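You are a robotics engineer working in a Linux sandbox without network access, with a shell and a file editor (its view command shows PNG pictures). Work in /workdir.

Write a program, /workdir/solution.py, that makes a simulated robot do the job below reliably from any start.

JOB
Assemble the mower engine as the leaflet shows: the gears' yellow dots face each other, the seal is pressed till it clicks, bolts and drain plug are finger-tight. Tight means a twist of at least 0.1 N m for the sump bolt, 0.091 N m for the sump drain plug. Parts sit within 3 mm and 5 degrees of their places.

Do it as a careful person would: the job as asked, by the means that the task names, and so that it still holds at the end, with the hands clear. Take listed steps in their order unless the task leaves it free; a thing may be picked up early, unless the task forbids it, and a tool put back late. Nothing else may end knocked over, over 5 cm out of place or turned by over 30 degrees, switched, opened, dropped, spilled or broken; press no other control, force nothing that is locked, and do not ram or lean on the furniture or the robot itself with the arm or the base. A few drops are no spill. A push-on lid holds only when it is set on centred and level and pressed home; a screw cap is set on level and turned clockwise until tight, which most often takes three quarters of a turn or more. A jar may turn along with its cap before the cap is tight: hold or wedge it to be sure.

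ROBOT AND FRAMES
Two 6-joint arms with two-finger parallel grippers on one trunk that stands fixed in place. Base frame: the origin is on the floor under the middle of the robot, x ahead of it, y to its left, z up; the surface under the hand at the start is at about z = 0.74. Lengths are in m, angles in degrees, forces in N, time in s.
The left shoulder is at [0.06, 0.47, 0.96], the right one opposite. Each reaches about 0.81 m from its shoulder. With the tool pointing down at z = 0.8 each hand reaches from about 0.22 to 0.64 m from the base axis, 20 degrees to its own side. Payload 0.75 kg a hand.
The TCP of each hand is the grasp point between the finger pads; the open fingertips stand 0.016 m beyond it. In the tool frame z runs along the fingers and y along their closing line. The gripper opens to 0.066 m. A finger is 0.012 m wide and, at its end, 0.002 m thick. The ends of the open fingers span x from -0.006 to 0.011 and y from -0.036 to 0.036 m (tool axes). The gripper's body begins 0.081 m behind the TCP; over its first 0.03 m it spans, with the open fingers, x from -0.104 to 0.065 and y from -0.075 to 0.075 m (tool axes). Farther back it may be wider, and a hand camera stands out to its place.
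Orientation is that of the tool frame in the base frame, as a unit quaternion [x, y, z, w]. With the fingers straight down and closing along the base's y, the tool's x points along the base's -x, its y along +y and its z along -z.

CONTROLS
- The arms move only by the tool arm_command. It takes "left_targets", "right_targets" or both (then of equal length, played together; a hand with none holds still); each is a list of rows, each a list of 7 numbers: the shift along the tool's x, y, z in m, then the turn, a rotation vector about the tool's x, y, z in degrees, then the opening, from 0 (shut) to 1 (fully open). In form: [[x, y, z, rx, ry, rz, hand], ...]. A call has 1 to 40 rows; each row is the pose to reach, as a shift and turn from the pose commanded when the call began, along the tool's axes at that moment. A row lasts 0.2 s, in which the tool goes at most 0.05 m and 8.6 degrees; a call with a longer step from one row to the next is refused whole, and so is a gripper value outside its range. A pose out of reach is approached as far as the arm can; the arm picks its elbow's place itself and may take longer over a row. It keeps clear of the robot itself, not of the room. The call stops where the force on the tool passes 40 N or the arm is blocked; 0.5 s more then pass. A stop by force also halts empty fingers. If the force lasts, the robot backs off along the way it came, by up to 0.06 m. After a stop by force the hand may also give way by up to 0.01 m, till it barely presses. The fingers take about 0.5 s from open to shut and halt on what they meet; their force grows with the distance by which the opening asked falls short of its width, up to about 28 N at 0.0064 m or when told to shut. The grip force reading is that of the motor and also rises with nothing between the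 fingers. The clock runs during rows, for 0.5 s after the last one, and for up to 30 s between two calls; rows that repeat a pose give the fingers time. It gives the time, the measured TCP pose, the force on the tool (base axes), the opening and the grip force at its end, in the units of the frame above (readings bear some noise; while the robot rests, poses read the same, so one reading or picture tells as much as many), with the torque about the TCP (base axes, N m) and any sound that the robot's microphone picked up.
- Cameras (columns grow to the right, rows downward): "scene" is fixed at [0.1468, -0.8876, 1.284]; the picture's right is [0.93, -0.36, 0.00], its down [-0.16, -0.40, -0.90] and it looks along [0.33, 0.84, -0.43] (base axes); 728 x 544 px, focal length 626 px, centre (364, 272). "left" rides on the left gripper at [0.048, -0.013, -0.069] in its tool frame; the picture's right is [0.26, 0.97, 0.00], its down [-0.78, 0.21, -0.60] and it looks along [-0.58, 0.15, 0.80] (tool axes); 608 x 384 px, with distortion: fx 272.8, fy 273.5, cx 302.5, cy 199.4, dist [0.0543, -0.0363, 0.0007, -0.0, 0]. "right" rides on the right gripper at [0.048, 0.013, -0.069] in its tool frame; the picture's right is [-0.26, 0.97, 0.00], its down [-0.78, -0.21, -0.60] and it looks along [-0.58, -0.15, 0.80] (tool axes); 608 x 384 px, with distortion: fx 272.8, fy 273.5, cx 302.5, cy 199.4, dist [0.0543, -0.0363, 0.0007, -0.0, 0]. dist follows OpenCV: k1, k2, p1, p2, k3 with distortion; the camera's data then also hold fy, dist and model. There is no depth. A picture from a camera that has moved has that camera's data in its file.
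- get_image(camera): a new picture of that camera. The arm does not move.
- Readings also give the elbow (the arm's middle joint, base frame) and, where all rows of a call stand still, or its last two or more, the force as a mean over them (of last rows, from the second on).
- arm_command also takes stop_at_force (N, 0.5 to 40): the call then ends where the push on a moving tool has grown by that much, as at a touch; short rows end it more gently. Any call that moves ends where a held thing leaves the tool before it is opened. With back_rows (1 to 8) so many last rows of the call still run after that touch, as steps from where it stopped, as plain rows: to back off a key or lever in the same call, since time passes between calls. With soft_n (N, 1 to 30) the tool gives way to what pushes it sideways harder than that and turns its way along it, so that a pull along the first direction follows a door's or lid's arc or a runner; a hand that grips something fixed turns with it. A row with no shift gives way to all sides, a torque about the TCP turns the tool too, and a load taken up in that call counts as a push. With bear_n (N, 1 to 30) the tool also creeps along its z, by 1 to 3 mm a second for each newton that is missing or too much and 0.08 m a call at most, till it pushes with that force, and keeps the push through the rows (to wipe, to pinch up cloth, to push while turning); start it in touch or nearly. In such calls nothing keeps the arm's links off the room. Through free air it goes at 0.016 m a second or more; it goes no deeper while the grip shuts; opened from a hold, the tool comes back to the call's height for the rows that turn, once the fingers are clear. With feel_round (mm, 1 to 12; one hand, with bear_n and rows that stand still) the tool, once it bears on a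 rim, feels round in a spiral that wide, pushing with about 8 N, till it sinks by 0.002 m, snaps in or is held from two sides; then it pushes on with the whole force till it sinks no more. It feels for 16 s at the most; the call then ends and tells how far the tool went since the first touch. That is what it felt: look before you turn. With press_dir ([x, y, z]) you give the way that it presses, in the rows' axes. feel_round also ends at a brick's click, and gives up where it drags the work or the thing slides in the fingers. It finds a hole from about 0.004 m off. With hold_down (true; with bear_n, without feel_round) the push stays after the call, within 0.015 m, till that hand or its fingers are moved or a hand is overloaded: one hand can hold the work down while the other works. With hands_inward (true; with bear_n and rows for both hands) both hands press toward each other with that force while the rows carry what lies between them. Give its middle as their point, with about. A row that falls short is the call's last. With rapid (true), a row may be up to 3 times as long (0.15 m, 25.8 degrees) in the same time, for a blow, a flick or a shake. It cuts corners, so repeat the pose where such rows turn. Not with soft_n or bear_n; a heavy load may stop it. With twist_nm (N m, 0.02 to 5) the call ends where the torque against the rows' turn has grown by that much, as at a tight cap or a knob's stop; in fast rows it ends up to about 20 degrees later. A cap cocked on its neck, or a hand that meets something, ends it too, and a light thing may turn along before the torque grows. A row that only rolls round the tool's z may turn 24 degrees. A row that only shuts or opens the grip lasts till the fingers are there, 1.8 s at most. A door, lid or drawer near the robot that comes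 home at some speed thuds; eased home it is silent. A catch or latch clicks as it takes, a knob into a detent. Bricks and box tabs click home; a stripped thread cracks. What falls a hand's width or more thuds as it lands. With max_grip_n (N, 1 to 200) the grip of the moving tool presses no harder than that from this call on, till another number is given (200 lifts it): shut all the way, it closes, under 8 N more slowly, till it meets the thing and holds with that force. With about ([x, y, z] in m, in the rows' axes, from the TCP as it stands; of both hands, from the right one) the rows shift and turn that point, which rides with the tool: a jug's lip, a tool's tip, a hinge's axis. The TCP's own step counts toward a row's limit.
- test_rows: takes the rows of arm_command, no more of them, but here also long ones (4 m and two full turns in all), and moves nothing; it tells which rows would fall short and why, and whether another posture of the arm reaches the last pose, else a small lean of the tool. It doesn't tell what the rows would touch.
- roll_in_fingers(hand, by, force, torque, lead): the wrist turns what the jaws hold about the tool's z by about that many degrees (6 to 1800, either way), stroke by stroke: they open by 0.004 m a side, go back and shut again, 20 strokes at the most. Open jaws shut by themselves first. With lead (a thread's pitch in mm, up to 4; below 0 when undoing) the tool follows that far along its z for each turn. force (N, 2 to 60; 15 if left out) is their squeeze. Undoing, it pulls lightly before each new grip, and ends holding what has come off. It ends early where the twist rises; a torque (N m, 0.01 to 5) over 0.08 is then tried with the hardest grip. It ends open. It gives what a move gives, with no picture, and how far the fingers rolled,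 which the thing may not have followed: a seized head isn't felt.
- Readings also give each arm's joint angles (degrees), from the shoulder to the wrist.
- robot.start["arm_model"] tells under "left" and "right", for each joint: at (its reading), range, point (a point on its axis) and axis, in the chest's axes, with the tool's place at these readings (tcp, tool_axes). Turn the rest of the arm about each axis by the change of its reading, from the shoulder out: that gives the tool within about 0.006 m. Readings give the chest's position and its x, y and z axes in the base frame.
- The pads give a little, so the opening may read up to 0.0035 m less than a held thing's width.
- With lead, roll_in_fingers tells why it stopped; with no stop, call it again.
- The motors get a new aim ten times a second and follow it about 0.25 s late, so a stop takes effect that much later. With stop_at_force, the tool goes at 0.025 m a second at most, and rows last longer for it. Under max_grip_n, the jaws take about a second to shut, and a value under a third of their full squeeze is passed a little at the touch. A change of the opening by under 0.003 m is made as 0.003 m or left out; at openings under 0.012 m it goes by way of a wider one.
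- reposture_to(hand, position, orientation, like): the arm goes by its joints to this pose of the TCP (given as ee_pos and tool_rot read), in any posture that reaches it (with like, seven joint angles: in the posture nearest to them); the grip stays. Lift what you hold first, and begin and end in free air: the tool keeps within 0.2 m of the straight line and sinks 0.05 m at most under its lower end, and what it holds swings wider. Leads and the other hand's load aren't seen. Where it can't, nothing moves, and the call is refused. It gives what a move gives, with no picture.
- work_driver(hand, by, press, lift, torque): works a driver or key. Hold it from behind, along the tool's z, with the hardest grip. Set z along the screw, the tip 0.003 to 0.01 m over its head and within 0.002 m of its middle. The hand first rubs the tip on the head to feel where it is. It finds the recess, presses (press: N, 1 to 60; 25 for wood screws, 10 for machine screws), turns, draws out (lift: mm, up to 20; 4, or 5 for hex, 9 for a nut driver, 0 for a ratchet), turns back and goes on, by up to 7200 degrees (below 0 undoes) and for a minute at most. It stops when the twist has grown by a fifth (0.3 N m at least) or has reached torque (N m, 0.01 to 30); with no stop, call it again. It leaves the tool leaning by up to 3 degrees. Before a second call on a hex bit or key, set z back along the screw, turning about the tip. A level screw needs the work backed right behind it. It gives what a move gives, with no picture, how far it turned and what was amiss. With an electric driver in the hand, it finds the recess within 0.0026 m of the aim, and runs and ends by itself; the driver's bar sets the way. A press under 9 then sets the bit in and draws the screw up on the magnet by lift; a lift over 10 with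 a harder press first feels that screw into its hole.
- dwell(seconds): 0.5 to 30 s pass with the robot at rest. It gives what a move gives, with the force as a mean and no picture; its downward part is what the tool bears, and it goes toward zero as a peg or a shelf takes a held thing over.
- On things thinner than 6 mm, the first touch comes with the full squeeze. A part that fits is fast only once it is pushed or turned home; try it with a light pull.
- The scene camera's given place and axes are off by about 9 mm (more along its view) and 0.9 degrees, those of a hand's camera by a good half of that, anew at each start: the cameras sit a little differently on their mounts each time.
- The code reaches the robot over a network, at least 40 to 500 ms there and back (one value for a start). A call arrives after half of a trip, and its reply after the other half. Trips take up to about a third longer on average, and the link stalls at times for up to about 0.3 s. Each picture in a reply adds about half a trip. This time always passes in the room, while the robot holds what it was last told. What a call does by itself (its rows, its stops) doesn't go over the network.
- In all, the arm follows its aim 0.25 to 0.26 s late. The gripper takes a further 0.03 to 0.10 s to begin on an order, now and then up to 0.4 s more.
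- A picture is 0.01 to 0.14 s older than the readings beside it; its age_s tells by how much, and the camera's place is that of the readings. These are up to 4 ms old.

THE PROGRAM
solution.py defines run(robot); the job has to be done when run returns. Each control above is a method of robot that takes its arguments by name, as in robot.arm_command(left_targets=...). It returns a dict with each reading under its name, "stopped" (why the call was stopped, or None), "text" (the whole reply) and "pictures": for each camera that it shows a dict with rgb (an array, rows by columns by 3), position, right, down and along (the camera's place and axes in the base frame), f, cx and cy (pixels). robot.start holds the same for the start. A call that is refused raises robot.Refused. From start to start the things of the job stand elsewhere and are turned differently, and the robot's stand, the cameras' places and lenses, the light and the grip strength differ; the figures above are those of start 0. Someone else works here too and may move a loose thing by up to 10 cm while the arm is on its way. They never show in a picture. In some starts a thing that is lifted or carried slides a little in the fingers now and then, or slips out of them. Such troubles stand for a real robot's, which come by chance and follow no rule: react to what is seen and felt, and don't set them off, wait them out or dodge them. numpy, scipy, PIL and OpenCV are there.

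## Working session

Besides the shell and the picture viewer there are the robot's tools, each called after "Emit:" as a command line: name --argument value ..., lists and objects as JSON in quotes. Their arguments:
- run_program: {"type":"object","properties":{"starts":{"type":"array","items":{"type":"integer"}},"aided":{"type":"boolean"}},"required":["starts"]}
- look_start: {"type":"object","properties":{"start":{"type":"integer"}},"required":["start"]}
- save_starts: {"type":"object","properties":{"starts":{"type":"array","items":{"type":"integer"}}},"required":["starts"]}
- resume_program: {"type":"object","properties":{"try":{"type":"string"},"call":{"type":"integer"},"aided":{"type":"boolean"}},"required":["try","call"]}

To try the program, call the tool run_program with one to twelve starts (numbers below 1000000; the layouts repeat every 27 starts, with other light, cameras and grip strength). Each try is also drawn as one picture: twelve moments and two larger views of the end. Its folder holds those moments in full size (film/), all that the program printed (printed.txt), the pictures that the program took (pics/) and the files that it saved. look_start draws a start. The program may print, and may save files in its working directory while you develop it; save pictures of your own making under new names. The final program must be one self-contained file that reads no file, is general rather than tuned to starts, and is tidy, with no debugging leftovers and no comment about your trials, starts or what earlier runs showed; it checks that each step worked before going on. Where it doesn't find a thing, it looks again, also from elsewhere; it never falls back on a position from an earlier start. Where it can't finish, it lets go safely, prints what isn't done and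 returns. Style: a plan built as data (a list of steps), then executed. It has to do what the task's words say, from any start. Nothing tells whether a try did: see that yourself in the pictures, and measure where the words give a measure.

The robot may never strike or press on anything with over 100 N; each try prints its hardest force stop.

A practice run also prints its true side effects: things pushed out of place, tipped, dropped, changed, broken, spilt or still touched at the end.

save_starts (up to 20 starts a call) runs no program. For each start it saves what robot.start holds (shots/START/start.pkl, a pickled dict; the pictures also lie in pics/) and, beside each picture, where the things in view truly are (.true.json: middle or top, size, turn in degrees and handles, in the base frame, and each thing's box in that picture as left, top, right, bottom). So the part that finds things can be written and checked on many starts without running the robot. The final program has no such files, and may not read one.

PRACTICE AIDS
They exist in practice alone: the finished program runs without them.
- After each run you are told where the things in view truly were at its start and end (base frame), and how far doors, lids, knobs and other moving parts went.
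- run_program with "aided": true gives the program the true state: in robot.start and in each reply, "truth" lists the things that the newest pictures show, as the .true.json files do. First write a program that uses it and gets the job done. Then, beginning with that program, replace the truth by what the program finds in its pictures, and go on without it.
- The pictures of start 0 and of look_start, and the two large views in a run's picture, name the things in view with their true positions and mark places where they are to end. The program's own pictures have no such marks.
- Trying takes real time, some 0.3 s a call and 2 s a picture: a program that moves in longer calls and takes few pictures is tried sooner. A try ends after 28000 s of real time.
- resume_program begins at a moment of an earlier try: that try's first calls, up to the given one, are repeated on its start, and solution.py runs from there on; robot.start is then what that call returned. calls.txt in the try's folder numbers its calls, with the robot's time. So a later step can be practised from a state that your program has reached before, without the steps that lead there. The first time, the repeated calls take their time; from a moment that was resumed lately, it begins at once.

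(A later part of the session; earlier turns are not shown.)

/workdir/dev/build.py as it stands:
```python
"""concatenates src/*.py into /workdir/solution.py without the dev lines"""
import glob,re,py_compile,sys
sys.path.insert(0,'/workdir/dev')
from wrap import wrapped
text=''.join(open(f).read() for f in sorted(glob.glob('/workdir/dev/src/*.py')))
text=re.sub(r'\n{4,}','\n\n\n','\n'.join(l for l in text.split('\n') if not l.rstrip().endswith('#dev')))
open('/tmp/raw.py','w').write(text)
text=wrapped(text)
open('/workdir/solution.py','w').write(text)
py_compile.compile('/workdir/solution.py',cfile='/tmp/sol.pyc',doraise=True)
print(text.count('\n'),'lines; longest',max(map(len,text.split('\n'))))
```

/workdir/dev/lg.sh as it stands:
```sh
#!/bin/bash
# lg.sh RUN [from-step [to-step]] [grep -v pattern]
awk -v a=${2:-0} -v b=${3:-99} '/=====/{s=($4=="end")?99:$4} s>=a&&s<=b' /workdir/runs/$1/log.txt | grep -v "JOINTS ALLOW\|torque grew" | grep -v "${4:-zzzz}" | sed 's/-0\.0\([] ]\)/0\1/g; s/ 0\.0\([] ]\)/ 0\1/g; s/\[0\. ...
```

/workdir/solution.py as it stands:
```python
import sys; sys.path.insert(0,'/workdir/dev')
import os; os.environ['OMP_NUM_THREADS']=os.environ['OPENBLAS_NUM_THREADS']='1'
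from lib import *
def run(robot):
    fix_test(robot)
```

View /workdir/v/a.png

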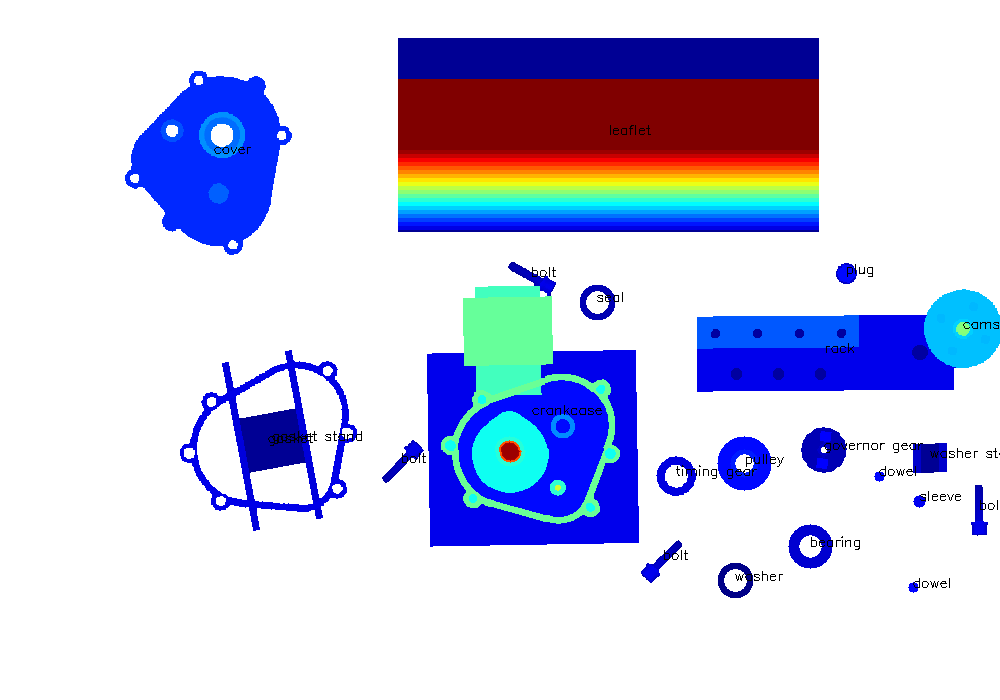

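```bash
cd /workdir; for d in runs/*; do n=${d##*start}; if [ $((n%27)) = 17 ]; then echo $d; grep -h "rake\|stroke of\|raked\|sought\|TROUBLE\|FAIL\|behind\|hemmed\|===== end" $d/log.txt 2>/dev/null | cut -c1-170 | head -24; fi; done
```

```text
runs/054_start44
runs/062_start44
   4     9 hemmed in (seal [597.2 2.1 744.0] inf) (bolt [622.9 68.4 746.3] inf)
   4     9 rake with 14.90 right 14.39 H(40.3,0,0)
  18    38 stroke of 12.38 [596.9 1.8 739.2] [19.0 -32.9 0.0] 11.08 50.00
  24    44 behind [0.7 0.2 -1.0 0.2 -0.2 -0.2] [3.8 2.8 -0.7] #5
  26    47 raked [2.2 -3.2 -0.8 0.1 0.3 -0.5] [7.6 6.3 -2.9] #6
  44    86 sought [612.2 -23.9 744.0] (seal [610.0 -23.6 744.1] 0.00 0.83) #8
  51   102 hemmed in (bolt [622.9 68.4 746.3] inf)
  51   102 rake with 31.78 right 31.14 H(40.3,0,0)
  74   133 rake with 31.78 left 27.89 H(40.3,0,0)
  90   164 stroke of 29.36 [636.5 92.7 740.0] [-14.5 -25.1 0.0] 43.06 34.00
  96   170 behind [-0.8 0.3 -0.7 0.6 -0.1 -0.2] [10.7 -4.8 0.7] #20
  98   173 raked [-3.1 -5.3 -0.3 -0.1 0.2 -0.3] [2.0 0.5 2.6] #21
 114   208 sought [612.4 50.3 746.3] (bolt [608.7 51.8 745.9] 83.57 0.81) #23
 114   208 rake with inf
 123   230 hemmed in (bolt [608.7 51.8 745.9] inf)
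 123   230 rake with inf left inf H(40.3,0,0)
 123   230 ===== end (bolt [608.7 51.8 745.9] inf)
runs/063_start44
   4     9 hemmed in (seal [597.2 2.1 744.0] inf) (bolt [622.9 68.4 746.3] inf)
   4     9 rake with 14.91 now inf right 14.40 H(40.3,0,0)
  17    36 stroke of 12.22 [596.8 1.6 739.5] [-0.0 -58.0 0.0] 17.65 42.00
  24    43 behind [-0.5 -0.1 -1.0 -0.3 0.2 0.0] [1.4 1.0 0.3] #5
  26    47 raked [0.5 -3.2 -0.9 -0.3 0.2 -0.1] [7.9 5.7 -2.6] #6
  44    87 sought [597.2 -47.9 744.0] (seal [597.1 -45.6 744.1] 0.00 0.88) #8
  51   102 hemmed in (bolt [622.9 68.4 746.3] inf)
  51   102 rake with 29.19 now inf right 28.48 H(40.3,0,0)
  70   133 rake with 29.19 now inf left 25.31 H(40.3,0,0)
  95   178 rake with 29.19 now inf left 25.27 H(40.3,0,0)
 108   198 stroke of 21.35 [636.7 93.3 739.8] [-14.5 -25.1 0.0] 29.80 34.00
 114   205 behind [0.5 -1.1 -0.6 -0.8 0.4 -0.6] [-4.0 3.0 0.5] #25
 116   207 raked [-0.4 -2.7 -0.4 -0.4 0.3 -0.2] [-8.0 5.3 2.6] #26
 132   241 sought [612.4 50.3 746.3] (bolt [611.6 45.7 747.8] 81.17 0.99) #28
 132   241 rake with 41.42 now inf
 142   267 rake with 41.42 now inf right 43.15 H(40.3,0,0)
 160   309 stroke of 31.32 [598.0 43.6 739.4] [15.0 -56.0 0.0] 29.97 50.00
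 169   318 behind [-1.0 -0.2 -1.6 1.1 0.4 1.6] [0.0 0.0 3.1] #37
 171   322 raked [1.2 -3.3 -1.5 -0.1 0.1 -0.4] [6.6 5.2 -3.6] #38
 189   362 sought [624.5 -2.6 747.8] (bolt [616.9 43.8 746.3] 82.71 0.95) #40
 189   362 rake with 34.22 now inf
 191   374 stroke of 28.59 [608.2 12.2 738.4] [7.5 28.0 0.0] 12.81 50.00
 199   382 behind [-0.6 0.4 -1.5 0.0 -0.0 0.2] [-0.9 -0.6 1.6] #42
 201   384 raked [-2.1 1.6 -2.0 -0.1 -0.1 0.2] [-7.9 -7.2 1.6] #43
```

```bash
cd /workdir/dev; export OMP_NUM_THREADS=1; cat build_dev.py | tail -12; python build.py && wc -l ../solution.py && python -m pyflakes ../solution.py; python build_dev.py; rm -rf src_076; cp -r src src_076; tail -5 ../solution.py; df -h /workdir | tail -1
```

```text
"""one file with the logging left in"""
import glob
text=''.join(open(f).read() for f in sorted(glob.glob('/workdir/dev/src/*.py')))
lib=open('/workdir/dev/lib.py').read().split('\n')
lib=[l for l in lib[1:] if not l.startswith(('for _f','    exec(compile','sys.path','from mont'))]
open('/workdir/solution.py','w').write("import os; os.environ['OMP_NUM_THREADS']=os.environ['OPENBLAS_NUM_THREADS']='1'\n"+text+'\n'+'\n'.join(lib)+"\ndef run(robot):\n    LOG['cap']=2600;drive(robot)\n")
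2747 lines; longest 120
2747 ../solution.py
    try: note('===== 1 seal');S.mount(PLAN[15]);note('on',view=S.busy.look(),things=S.mounted[-1:])
    except Exception as e: note('FAIL',traceback.format_exc()[-700:])

def run(robot):
    LOG['cap']=2600;drive(robot)
/dev/vda        252G   20G   62G  24% /
python3.13: No module named pyflakes
```

Emit:
run_program --starts '[164540,796728,127329,365273,4810,124532,215586,700034]'

```text
start 164540: the program ran to its end; ended at 3480 s after 1854 calls; force stops 1, the hardest at 40 N; side effects: none; picture: runs/076_start164540/film.png
truly, at the start (base frame, m): timing gear middle [0.366, 0.011, 0.747], turned 128.0 degrees; camshaft middle [0.592, -0.572, 0.778], turned 169.0 degrees; governor gear middle [0.492, -0.551, 0.749], turned 103.0 degrees; governor sleeve middle [0.657, -0.268, 0.749], turned -7.0 degrees; thrust washer middle [0.468, -0.425, 0.741], turned -84.0 degrees; ball bearing middle [0.358, -0.104, 0.746], turned 103.0 degrees; dowel pin middle [0.468, -0.319, 0.75], turned 141.0 degrees; dowel pin middle [0.646, -0.129, 0.75], turned -119.0 degrees; sump gasket middle [0.457, 0.203, 0.755], turned -91.0 degrees; sump cover middle [0.669, 0.211, 0.76], turned -73.0 degrees; drive pulley middle [0.403, -0.397, 0.751], turned 83.0 degrees; oil seal middle [0.4, -0.237, 0.744], turned -160.0 degrees; sump drain plug middle [0.379, -0.297, 0.75], turned 109.0 degrees; sump bolt middle [0.71, -0.402, 0.746], turned -1.0 degrees; sump bolt middle [0.363, -0.495, 0.746], turned 129.0 degrees; sump bolt middle [0.511, -0.204, 0.747], turned 164.0 degrees
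truly, at the end (base frame, m): sump gasket middle [0.497, -0.086, 0.813], turned -90.0 degrees; sump cover middle [0.497, -0.085, 0.834], turned -90.0 degrees; drive pulley middle [0.495, -0.065, 0.871], turned 137.0 degrees; oil seal middle [0.495, -0.065, 0.853], turned -149.0 degrees; sump drain plug middle [0.449, -0.085, 0.846], turned 59.0 degrees; sump bolt middle [0.448, -0.028, 0.825], turned -151.0 degrees; sump bolt middle [0.557, -0.157, 0.825], turned -150.0 degrees; sump bolt middle [0.439, -0.145, 0.825], turned -162.0 degrees; sump bolt middle [0.547, -0.037, 0.825], turned -131.0 degrees; washer rest middle [0.485, -0.485, 0.746], turned -90.0 degrees; bolt rack middle [0.577, -0.375, 0.756], turned -90.0 degrees; gasket rest middle [0.457, 0.199, 0.747], turned -91.0 degrees
Trouble: the dowel is not where it was.
Trouble: the dowel does not go in.
Trouble: the gasket is not in the fingers.
Trouble: the gasket does not show in its place.
Trouble: the right arm was stopped on its way.
Trouble: the right arm is held up.

start 796728: the program ran to its end; ended at 2492 s after 1341 calls; force stops 0; side effects: none; picture: runs/076_start796728/film.png
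truly, at the start (base frame, m): timing gear middle [0.315, 0.076, 0.747], turned -104.0 degrees; camshaft middle [0.451, -0.193, 0.769], turned 39.0 degrees; governor gear middle [0.592, -0.532, 0.749], turned 99.0 degrees; governor sleeve middle [0.362, -0.273, 0.749], turned -64.0 degrees; thrust washer middle [0.34, -0.193, 0.741], turned 47.0 degrees; ball bearing middle [0.619, -0.267, 0.746], turned -174.0 degrees; dowel pin middle [0.313, -0.14, 0.75], turned -167.0 degrees; dowel pin middle [0.664, -0.342, 0.75], turned -42.0 degrees; sump gasket middle [0.46, 0.202, 0.755], turned -75.0 degrees; sump cover middle [0.685, 0.273, 0.76], turned -79.0 degrees; drive pulley middle [0.322, -0.38, 0.751], turned -141.0 degrees; oil seal middle [0.309, -0.054, 0.744], turned 150.0 degrees; sump drain plug middle [0.619, -0.143, 0.75], turned 101.0 degrees; sump bolt middle [0.602, -0.333, 0.746], turned 17.0 degrees; sump bolt middle [0.671, -0.399, 0.747], turned 60.0 degrees; sump bolt middle [0.406, -0.315, 0.747], turned 87.0 degrees
truly, at the end (base frame, m): sump gasket middle [0.447, -0.035, 0.813], turned -90.0 degrees; sump cover middle [0.447, -0.036, 0.834], turned -90.0 degrees; drive pulley middle [0.445, -0.015, 0.871], turned 97.0 degrees; oil seal middle [0.445, -0.015, 0.853], turned 158.0 degrees; sump drain plug middle [0.399, -0.035, 0.846], turned -66.0 degrees; sump bolt middle [0.389, -0.095, 0.825], turned -130.0 degrees; sump bolt middle [0.398, 0.022, 0.825], turned -154.0 degrees; sump bolt middle [0.497, 0.013, 0.825], turned -162.0 degrees; sump bolt middle [0.507, -0.106, 0.825], turned -161.0 degrees; washer rest middle [0.435, -0.435, 0.746], turned -90.0 degrees; bolt rack middle [0.527, -0.325, 0.756], turned -90.0 degrees
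Trouble: the right arm was stopped on its way.

start 127329: the program ran to its end; ended at 1872 s after 1115 calls; force stops 1, the hardest at 40 N; side effects: none; picture: runs/076_start127329/film.png
truly, at the start (base frame, m): timing gear middle [0.624, 0.161, 0.747], turned 30.0 degrees; camshaft middle [0.527, -0.12, 0.783], turned -40.0 degrees; governor gear middle [0.324, -0.039, 0.749], turned 173.0 degrees; governor sleeve middle [0.324, 0.222, 0.749], turned -37.0 degrees; thrust washer middle [0.399, 0.062, 0.753], turned -132.0 degrees; ball bearing middle [0.403, 0.057, 0.746], turned -90.0 degrees; dowel pin middle [0.566, 0.161, 0.75], turned 132.0 degrees; dowel pin middle [0.461, 0.047, 0.75], turned -120.0 degrees; sump gasket middle [0.393, 0.54, 0.755], turned -92.0 degrees; sump cover middle [0.574, 0.437, 0.76], turned -88.0 degrees; drive pulley middle [0.615, 0.043, 0.751], turned -3.0 degrees; oil seal middle [0.316, 0.369, 0.744], turned -109.0 degrees; sump drain plug middle [0.611, -0.046, 0.75], turned 88.0 degrees; sump bolt middle [0.31, -0.129, 0.746], turned 180.0 degrees; sump bolt middle [0.381, -0.079, 0.746], turned -166.0 degrees; sump bolt middle [0.626, -0.148, 0.747], turned 30.0 degrees
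truly, at the end (base frame, m): sump gasket middle [0.447, 0.265, 0.813], turned -90.0 degrees; sump cover middle [0.447, 0.265, 0.834], turned -90.0 degrees; drive pulley middle [0.445, 0.285, 0.871], turned 17.0 degrees; oil seal middle [0.445, 0.285, 0.853], turned -91.0 degrees; sump drain plug middle [0.399, 0.265, 0.846], turned -142.0 degrees; sump bolt middle [0.497, 0.313, 0.825], turned 93.0 degrees; sump bolt middle [0.399, 0.322, 0.825], turned 80.0 degrees; sump bolt middle [0.389, 0.205, 0.825], turned -112.0 degrees; sump bolt middle [0.507, 0.193, 0.825], turned 131.0 degrees; gasket rest middle [0.394, 0.536, 0.747], turned -92.0 degrees

start 365273: the program ran to its end; ended at 4782 s after 2219 calls; force stops 0; side effects: none; picture: runs/076_start365273/film.png
truly, at the start (base frame, m): timing gear middle [0.419, -0.081, 0.747], turned 10.0 degrees; camshaft middle [0.564, -0.369, 0.778], turned 19.0 degrees; governor gear middle [0.444, -0.229, 0.749], turned -7.0 degrees; governor sleeve middle [0.391, -0.324, 0.749], turned 133.0 degrees; thrust washer middle [0.314, -0.139, 0.741], turned -79.0 degrees; ball bearing middle [0.347, -0.214, 0.746], turned 52.0 degrees; dowel pin middle [0.417, -0.284, 0.75], turned 127.0 degrees; dowel pin middle [0.306, -0.317, 0.75], turned -116.0 degrees; sump gasket middle [0.456, 0.326, 0.755], turned -80.0 degrees; sump cover middle [0.744, 0.378, 0.76], turned 151.0 degrees; drive pulley middle [0.431, -0.149, 0.751], turned 80.0 degrees; oil seal middle [0.593, -0.003, 0.744], turned 109.0 degrees; sump drain plug middle [0.62, -0.253, 0.75], turned 166.0 degrees; sump bolt middle [0.434, 0.194, 0.747], turned 136.0 degrees; sump bolt middle [0.335, -0.067, 0.746], turned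 -102.0 degrees; sump bolt middle [0.383, -0.384, 0.747], turned 0.0 degrees
truly, at the end (base frame, m): sump gasket middle [0.447, 0.065, 0.813], turned -90.0 degrees; sump cover middle [0.447, 0.065, 0.834], turned -90.0 degrees; drive pulley middle [0.445, 0.085, 0.871], turned -18.0 degrees; sump drain plug middle [0.399, 0.065, 0.846], turned -50.0 degrees; sump bolt middle [0.497, 0.113, 0.825], turned 138.0 degrees; sump bolt middle [0.398, 0.122, 0.825], turned 53.0 degrees; sump bolt middle [0.507, -0.007, 0.825], turned -169.0 degrees; sump bolt middle [0.62, 0.05, 0.746], turned -12.0 degrees; washer rest middle [0.435, -0.335, 0.746], turned -90.0 degrees; gasket rest middle [0.457, 0.322, 0.747], turned -80.0 degrees
Trouble: the right arm does not reach.
Trouble: the gasket is not in the fingers.
Trouble: the gasket does not show in its place.
Trouble: no hand can bring the bolt to its place.
Trouble: no hand can bring the bolt to its place.
Trouble: no hand can bring the bolt to its place.
Trouble: no hand can bring the bolt to its place.
Trouble: no hand can bring the bolt to its place.
Trouble: no hand can bring the bolt to its place.
Trouble: no hand can bring the bolt to its place.
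Trouble: no hand can bring the bolt to its place.
failed 13 bolt the bolt could not be fitted

start 4810: the program ran to its end; ended at 2313 s after 1299 calls; force stops 0; side effects: none; picture: runs/076_start4810/film.png
truly, at the start (base frame, m): timing gear middle [0.26, -0.108, 0.747], turned 165.0 degrees; camshaft middle [0.522, -0.57, 0.778], turned 16.0 degrees; governor gear middle [0.314, -0.467, 0.749], turned 124.0 degrees; governor sleeve middle [0.291, -0.554, 0.749], turned 112.0 degrees; thrust washer middle [0.389, -0.548, 0.741], turned 93.0 degrees; ball bearing middle [0.345, -0.343, 0.746], turned -87.0 degrees; dowel pin middle [0.264, -0.176, 0.75], turned 145.0 degrees; dowel pin middle [0.262, -0.252, 0.75], turned 12.0 degrees; sump gasket middle [0.339, 0.195, 0.755], turned -99.0 degrees; sump cover middle [0.558, 0.199, 0.76], turned -98.0 degrees; drive pulley middle [0.38, -0.256, 0.751], turned 173.0 degrees; oil seal middle [0.302, -0.233, 0.744], turned 6.0 degrees; sump drain plug middle [0.54, -0.153, 0.75], turned -6.0 degrees; sump bolt middle [0.46, 0.04, 0.746], turned 87.0 degrees; sump bolt middle [0.415, -0.332, 0.746], turned 117.0 degrees; sump bolt middle [0.594, -0.446, 0.747], turned -59.0 degrees
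truly, at the end (base frame, m): sump gasket middle [0.397, -0.086, 0.813], turned -90.0 degrees; sump cover middle [0.397, -0.085, 0.834], turned -90.0 degrees; drive pulley middle [0.395, -0.065, 0.871], turned 175.0 degrees; oil seal middle [0.395, -0.065, 0.853], turned 37.0 degrees; sump drain plug middle [0.349, -0.085, 0.846], turned -158.0 degrees; sump bolt middle [0.339, -0.145, 0.825], turned 125.0 degrees; sump bolt middle [0.349, -0.028, 0.825], turned -72.0 degrees; sump bolt middle [0.457, -0.157, 0.825], turned -120.0 degrees; sump bolt middle [0.447, -0.037, 0.825], turned 61.0 degrees; washer rest middle [0.385, -0.485, 0.746], turned -90.0 degrees; bolt rack middle [0.477, -0.375, 0.756], turned -90.0 degrees; gasket rest middle [0.339, 0.19, 0.747], turned -99.0 degrees
Trouble: the timing gear is not where it was.

start 124532: the program ran to its end; ended at 4001 s after 2018 calls; force stops 0; side effects: none; picture: runs/076_start124532/film.png
truly, at the start (base frame, m): timing gear middle [0.502, -0.3, 0.747], turned -29.0 degrees; camshaft middle [0.606, 0.061, 0.778], turned 91.0 degrees; governor gear middle [0.325, 0.194, 0.749], turned 80.0 degrees; governor sleeve middle [0.432, -0.123, 0.749], turned 92.0 degrees; thrust washer middle [0.355, -0.007, 0.741], turned -42.0 degrees; ball bearing middle [0.446, -0.048, 0.746], turned 5.0 degrees; dowel pin middle [0.362, -0.124, 0.75], turned 36.0 degrees; dowel pin middle [0.317, 0.076, 0.75], turned 60.0 degrees; sump gasket middle [0.425, 0.47, 0.755], turned -94.0 degrees; sump cover middle [0.67, 0.49, 0.76], turned 131.0 degrees; drive pulley middle [0.327, -0.307, 0.751], turned -166.0 degrees; oil seal middle [0.353, 0.026, 0.745], turned -2.0 degrees; sump drain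 plug middle [0.354, -0.178, 0.75], turned 174.0 degrees; sump bolt middle [0.426, 0.038, 0.747], turned -27.0 degrees; sump bolt middle [0.308, -0.151, 0.747], turned 95.0 degrees; sump bolt middle [0.611, -0.019, 0.747], turned -39.0 degrees
truly, at the end (base frame, m): sump gasket middle [0.447, 0.165, 0.813], turned -90.0 degrees; sump cover middle [0.447, 0.164, 0.834], turned -90.0 degrees; drive pulley middle [0.445, 0.185, 0.871], turned 88.0 degrees; sump drain plug middle [0.399, 0.165, 0.846], turned -68.0 degrees; sump bolt middle [0.507, 0.093, 0.825], turned -172.0 degrees; sump bolt middle [0.592, 0.241, 0.746], turned 142.0 degrees; sump bolt middle [0.398, 0.222, 0.825], turned 128.0 degrees; sump bolt middle [0.497, 0.213, 0.825], turned -149.0 degrees; gasket rest middle [0.426, 0.466, 0.747], turned -94.0 degrees; washer rest middle [0.435, -0.235, 0.746], turned -90.0 degrees
Trouble: the sleeve is not where it was.
Trouble: the left arm was stopped on its way.
Trouble: the bolt is not in the fingers.
Trouble: the left arm was stopped on its way.
Trouble: the bolt does not show in its place.
Trouble: the bolt is not where it was.
Trouble: the bolt is not where it was.
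Trouble: the bolt is not where it was.
Trouble: the bolt is not where it was.
Trouble: the bolt is not where it was.
failed 13 bolt the bolt could not be fitted

start 215586: the program ran to its end; ended at 3510 s after 1636 calls; force stops 0; side effects: none; picture: runs/076_start215586/film.png
truly, at the start (base frame, m): timing gear middle [0.438, -0.105, 0.747], turned -134.0 degrees; camshaft middle [0.582, -0.364, 0.778], turned 162.0 degrees; governor gear middle [0.309, -0.058, 0.749], turned 162.0 degrees; governor sleeve middle [0.414, -0.241, 0.749], turned -97.0 degrees; thrust washer middle [0.323, -0.233, 0.741], turned 135.0 degrees; ball bearing middle [0.307, 0.057, 0.746], turned 84.0 degrees; dowel pin middle [0.619, -0.181, 0.75], turned 16.0 degrees; dowel pin middle [0.602, -0.111, 0.75], turned -156.0 degrees; sump gasket middle [0.418, 0.305, 0.755], turned -98.0 degrees; sump cover middle [0.637, 0.349, 0.76], turned 151.0 degrees; drive pulley middle [0.337, -0.32, 0.751], turned 58.0 degrees; oil seal middle [0.359, -0.148, 0.744], turned 18.0 degrees; sump drain plug middle [0.424, -0.181, 0.75], turned -86.0 degrees; sump bolt middle [0.729, -0.269, 0.746], turned -133.0 degrees; sump bolt middle [0.303, -0.401, 0.746], turned 168.0 degrees; sump bolt middle [0.371, -0.394, 0.747], turned 134.0 degrees
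truly, at the end (base frame, m): sump gasket middle [0.448, 0.065, 0.813], turned -90.0 degrees; sump cover middle [0.447, 0.065, 0.834], turned -90.0 degrees; drive pulley middle [0.445, 0.085, 0.871], turned 0.0 degrees; oil seal middle [0.445, 0.085, 0.853], turned -5.0 degrees; sump drain plug middle [0.399, 0.065, 0.846], turned 8.0 degrees; sump bolt middle [0.389, 0.005, 0.825], turned -62.0 degrees; sump bolt middle [0.507, -0.007, 0.825], turned -132.0 degrees; sump bolt middle [0.399, 0.122, 0.825], turned -121.0 degrees; sump bolt middle [0.497, 0.113, 0.825], turned -160.0 degrees; washer rest middle [0.435, -0.335, 0.746], turned -90.0 degrees; gasket rest middle [0.419, 0.301, 0.747], turned -98.0 degrees
Trouble: the camshaft is not in the fingers.
Trouble: the right arm does not reach.

start 700034: the program ran to its end; ended at 3623 s after 1869 calls; force stops 0; side effects: none; picture: runs/076_start700034/film.png
truly, at the start (base frame, m): timing gear middle [0.601, -0.142, 0.747], turned 157.0 degrees; camshaft middle [0.554, -0.473, 0.778], turned -76.0 degrees; governor gear middle [0.366, -0.385, 0.749], turned 124.0 degrees; governor sleeve middle [0.312, -0.197, 0.749], turned 48.0 degrees; thrust washer middle [0.36, -0.204, 0.741], turned -53.0 degrees; ball bearing middle [0.326, -0.278, 0.746], turned -65.0 degrees; dowel pin middle [0.531, -0.162, 0.75], turned -13.0 degrees; dowel pin middle [0.451, -0.398, 0.754], turned 94.0 degrees; sump gasket middle [0.414, 0.235, 0.755], turned -125.0 degrees; sump cover middle [0.679, 0.283, 0.76], turned 149.0 degrees; drive pulley middle [0.453, -0.512, 0.751], turned -22.0 degrees; oil seal middle [0.674, -0.373, 0.744], turned 150.0 degrees; sump drain plug middle [0.654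, -0.406, 0.75], turned 56.0 degrees; sump bolt middle [0.345, -0.137, 0.746], turned 154.0 degrees; sump bolt middle [0.316, 0.055, 0.747], turned -68.0 degrees; sump bolt middle [0.442, -0.22, 0.747], turned -92.0 degrees
truly, at the end (base frame, m): governor gear middle [0.408, -0.062, 0.812], turned -80.0 degrees; sump gasket middle [0.446, -0.036, 0.813], turned -90.0 degrees; sump cover middle [0.447, -0.035, 0.834], turned -90.0 degrees; drive pulley middle [0.445, -0.015, 0.871], turned 43.0 degrees; oil seal middle [0.445, -0.015, 0.852], turned 173.0 degrees; sump drain plug middle [0.655, -0.408, 0.75], turned 56.0 degrees; sump bolt middle [0.398, 0.022, 0.825], turned -77.0 degrees; sump bolt middle [0.497, 0.013, 0.825], turned 104.0 degrees; sump bolt middle [0.389, -0.095, 0.825], turned -146.0 degrees; sump bolt middle [0.507, -0.107, 0.825], turned -177.0 degrees; washer rest middle [0.447, -0.396, 0.746], turned -84.0 degrees; bolt rack middle [0.527, -0.325, 0.756], turned -90.0 degrees; gasket rest middle [0.413, 0.231, 0.747], turned -125.0 degrees
Trouble: the plug is not where it was.
Trouble: the plug is not where it was.
Trouble: the plug is not where it was.
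Trouble: the plug is not where it was.
Trouble: the plug is not where it was.
Trouble: the plug is not where it was.
Trouble: the plug is not where it was.
Trouble: the plug is not where it was.
failed 14 plug the plug could not be fitted
```

```bash
cd /workdir; ls runs/076_start700034 | head -50; wc -l dev/src/*.py
```

```text
calls.txt
film
film.png
known1.pkl
known2.pkl
known3.pkl
known4.pkl
known5.pkl
known6.pkl
known7.pkl
known8.pkl
log.txt
pics
printed.txt
s0.pkl
s1.pkl
s10.pkl
s11.pkl
s12.pkl
s13.pkl
s14.pkl
s15.pkl
s16.pkl
s17.pkl
s2.pkl
s3.pkl
s4.pkl
s5.pkl
s6.pkl
s7.pkl
s8.pkl
s9.pkl
solution.py
survey1.pkl
survey2.pkl
survey3.pkl
survey4.pkl
survey5.pkl
survey6.pkl
survey7.pkl
survey8.pkl
texts.txt
trace.txt
v
   206 dev/src/a_base.py
   189 dev/src/b_camera.py
   292 dev/src/c_arm.py
    16 dev/src/d_survey.py
   275 dev/src/e_shapes.py
   188 dev/src/f_fit.py
   347 dev/src/g_find.py
   178 dev/src/h_room.py
   216 dev/src/i_plan.py
   815 dev/src/j_shop.py
  2722 total
```

```bash
cd /workdir; W=200 dev/lg.sh 076_start700034 14 14 'haul\|bear \|stroke' | head -80; echo ------; W=200 dev/lg.sh 076_start124532 13 13 'haul\|bear \|stroke' | head -120
```

```text
1209 ===== 14 plug real 2352 cpu 185
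1209 pick plug right 7.01 H(11.2,0,0) 16.30
1212 recognise plug [-2.2 0.1 0 0.3 2.7 -8.6] 0.58 #121
1212 TROUBLE the plug is not where it was
1285 stock plug [0.6 -0.4 0.7] 0.70
1285 found (plug [644.4 -409.9 747.3] 56.54 0.70)
1285 pick plug right 7.32 H(11.2,0,0) 15.84
1288 recognise plug [-0.9 0.1 0 0.1 1.4 1.1] 0.54 #122
1288 TROUBLE the plug is not where it was
1361 stock plug [0.6 -0.4 0.7] 0.72
1361 found (plug [646.6 -409.3 748.3] 53.14 0.73)
1361 pick plug right 10.33 H(11.2,0,0) 14.69
1364 recognise plug [-2.1 -0.1 0 0.3 2.4 -8.3] 0.55 #123
1364 TROUBLE the plug is not where it was
1437 stock plug [0.6 -0.4 0.7] 0.72
1437 found (plug [642.8 -407.2 747.8] 51.03 0.71)
1437 pick plug right 11.24 H(11.2,0,0) 19.90
1440 recognise plug [-1.4 -0.1 0 0.2 5.5 3.5] 0.57 #124
1440 TROUBLE the plug is not where it was
1513 stock plug [0.6 -0.4 0.7] 0.73
1513 found (plug [643.9 -409.4 747.6] 54.54 0.74)
1513 pick plug right 9.93 H(11.2,0,0) 9.88
1516 recognise plug [0.7 -1.4 0 -1.2 -1.2 8.1] 0.74 #125
1522 at grip [-0.2 0.1 -0.3 -0.3 -0.3 0.1]
1523 recognise plug [0.3 -0.7 0 -1.4 -1.9 3.6] 0.59 #126
1523 TROUBLE the plug is not where it was
1596 stock plug [0.6 -0.4 0.7] 0.79
1596 found (plug [643.3 -410.5 746.2] 59.18 0.79)
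1596 pick plug right 17.47 H(11.2,0,0) 19.75
1599 recognise plug [-0.4 0.1 0 1.8 2.6 5.1] 0.68 #127
1605 at grip [-0.3 -0.7 -0.4 0.1 -0.2 0.2]
1606 recognise plug [0.4 0.1 0 0.8 1.2 2.0] 0.50 #128
1606 TROUBLE the plug is not where it was
1679 stock plug [0.6 -0.4 0.7] 0.77
1679 found (plug [643.6 -409.9 746.4] 56.55 0.75)
1679 pick plug right 23.22 H(11.2,0,0) 20.62
1682 recognise plug [2.9 0 0 0.2 0.3 15.4] 0.65 #129
1691 at grip [0.6 -0.8 0 0.6 0.3 0.2]
1692 recognise plug [1.4 0.7 0 0.1 0.4 7.0] 0.51 #130
1692 TROUBLE the plug is not where it was
1765 stock plug [0.6 -0.4 0.7] 0.78
1765 found (plug [646.6 -409.6 748.4] 52.64 0.73)
1765 pick plug right 22.62 H(11.2,0,0) 36.60
1768 recognise plug [1.1 -0.8 0 -0.4 -0.9 7.3] 0.68 #131
1783 at grip [-0.8 0.8 -2.8 -1.7 0.9 -1.0]
1784 recognise plug [0.3 -2.1 -0.1 1.4 3.2 -0.9] 0.59 #132
1784 TROUBLE the plug is not where it was
1784 FAIL the plug could not be fitted
------
1306 ===== 13 bolt real 2998 cpu 236
1306 pick bolt left 15.01 H(1,0,18) 11.13
1309 recognise bolt [-1.2 9.1 0 0 0 0.9] 1.03 #137
1326 at grip [-1.1 -0.1 -3.3 1.0 0.2 0]
1327 recognise bolt [2.7 -2.7 0 0 0.0 -2.4] 1.19 #138
1328 shut 5.60 31.70 [1.3 -2.8 2.4 -0.9 -0.7 18.0]
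1330 slid? 0.00 0.40 [-8.4 0.1 -14.1 -0.7 -32.3 0.2]
1330 measure bolt [-8.4 0.1 -14.1 -0.7 -32.3 0.2] 0.40 5.50 #139
1332 slid? 0.00 0.30 [-8.4 0 -13.4 0.1 -28.3 0]
1332 measure bolt [-8.4 0 -13.4 0.1 -28.3 0] 0.30 5.60 #140
1332 TROUBLE the bolt is not in the fingers
1333 slid? 0.00 1.10 [-4.3 0 10.3 0 27.4 0]
1333 measure bolt [-4.3 0 10.3 0 27.4 0] 1.10 5.60 #141
1335 STOPPED stopped in row 7 (left hand): the held thing left the tool; the commanded pose is now the measured one
1335 TROUBLE the left arm was stopped on its way
1336 measure bolt [0.1 -0.1 0 0.1 -0.9 0] 0.12 0.00 #142
1409 stock bolt [0.6 0.2 0.7] 0.18
1409 found
1410 gauge bolt [-0.5 0 -3.0 0 0.0 0] -3.00 0.00 #143
1410 stand left 0.51 0.00
1413 gauge bolt [-0.7 -0.2 1.1 0 0 49.7] 1.07 0.58 #144
1413 stand left 2.22 0.00
1416 gauge bolt [-1.2 0.2 2.0 -0.1 -0.1 40.6] 2.03 0.47 #145
1416 TROUBLE the bolt does not show in its place
1488 stock bolt [0.4 0.1 0.8] 0.68
1488 found
1488 pick bolt left 2.62 H(40.3,0,0) 9.24
1491 recognise bolt [-0.4 1.2 0 0 0 0.7] 0.56 #146
1491 TROUBLE the bolt is not where it was
1563 stock bolt [0.4 0.1 0.8] 0.74
1563 found (bolt [266.7 84.8 747.1] 82.92 0.60)
1563 pick bolt left 0.90 H(40.3,0,0) 1.12
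1566 recognise bolt [0.6 -0.2 0 0 0 6.8] 0.64 #147
1568 at grip [0.6 -0.2 0.3 -0.1 -0.1 0]
1569 recognise bolt [0 0 0 0 0 7.8] 0.52 #148
1569 TROUBLE the bolt is not where it was
1641 stock bolt [0.4 0.1 0.8] 0.62
1641 found
1641 pick bolt left 1.85 H(40.3,0,0) 1.98
1644 recognise bolt [2.4 -3.5 0 0.0 0 -5.3] 0.43 #149
1644 TROUBLE the bolt is not where it was
1716 stock bolt [0.4 0.1 0.8] 0.77
1716 found
1716 pick bolt right 4.52 H(40.3,0,0) 29.84
1719 recognise bolt [1.3 -1.4 0 0.0 0 8.8] 0.57 #150
1719 TROUBLE the bolt is not where it was
1792 stock bolt [0.4 0.1 0.8] 0.74
1792 found
1792 pick bolt left 3.66 H(40.3,0,0) 2.27
1795 recognise bolt [0.7 -0.6 0 0.0 0 -5.1] 0.70 #151
1802 at grip [0.5 -0.5 0.6 -0.1 0.4 0]
1803 recognise bolt [0.1 0.2 0 0 0 -7.3] 0.48 #152
1803 TROUBLE the bolt is not where it was
1803 FAIL the bolt could not be fitted
```

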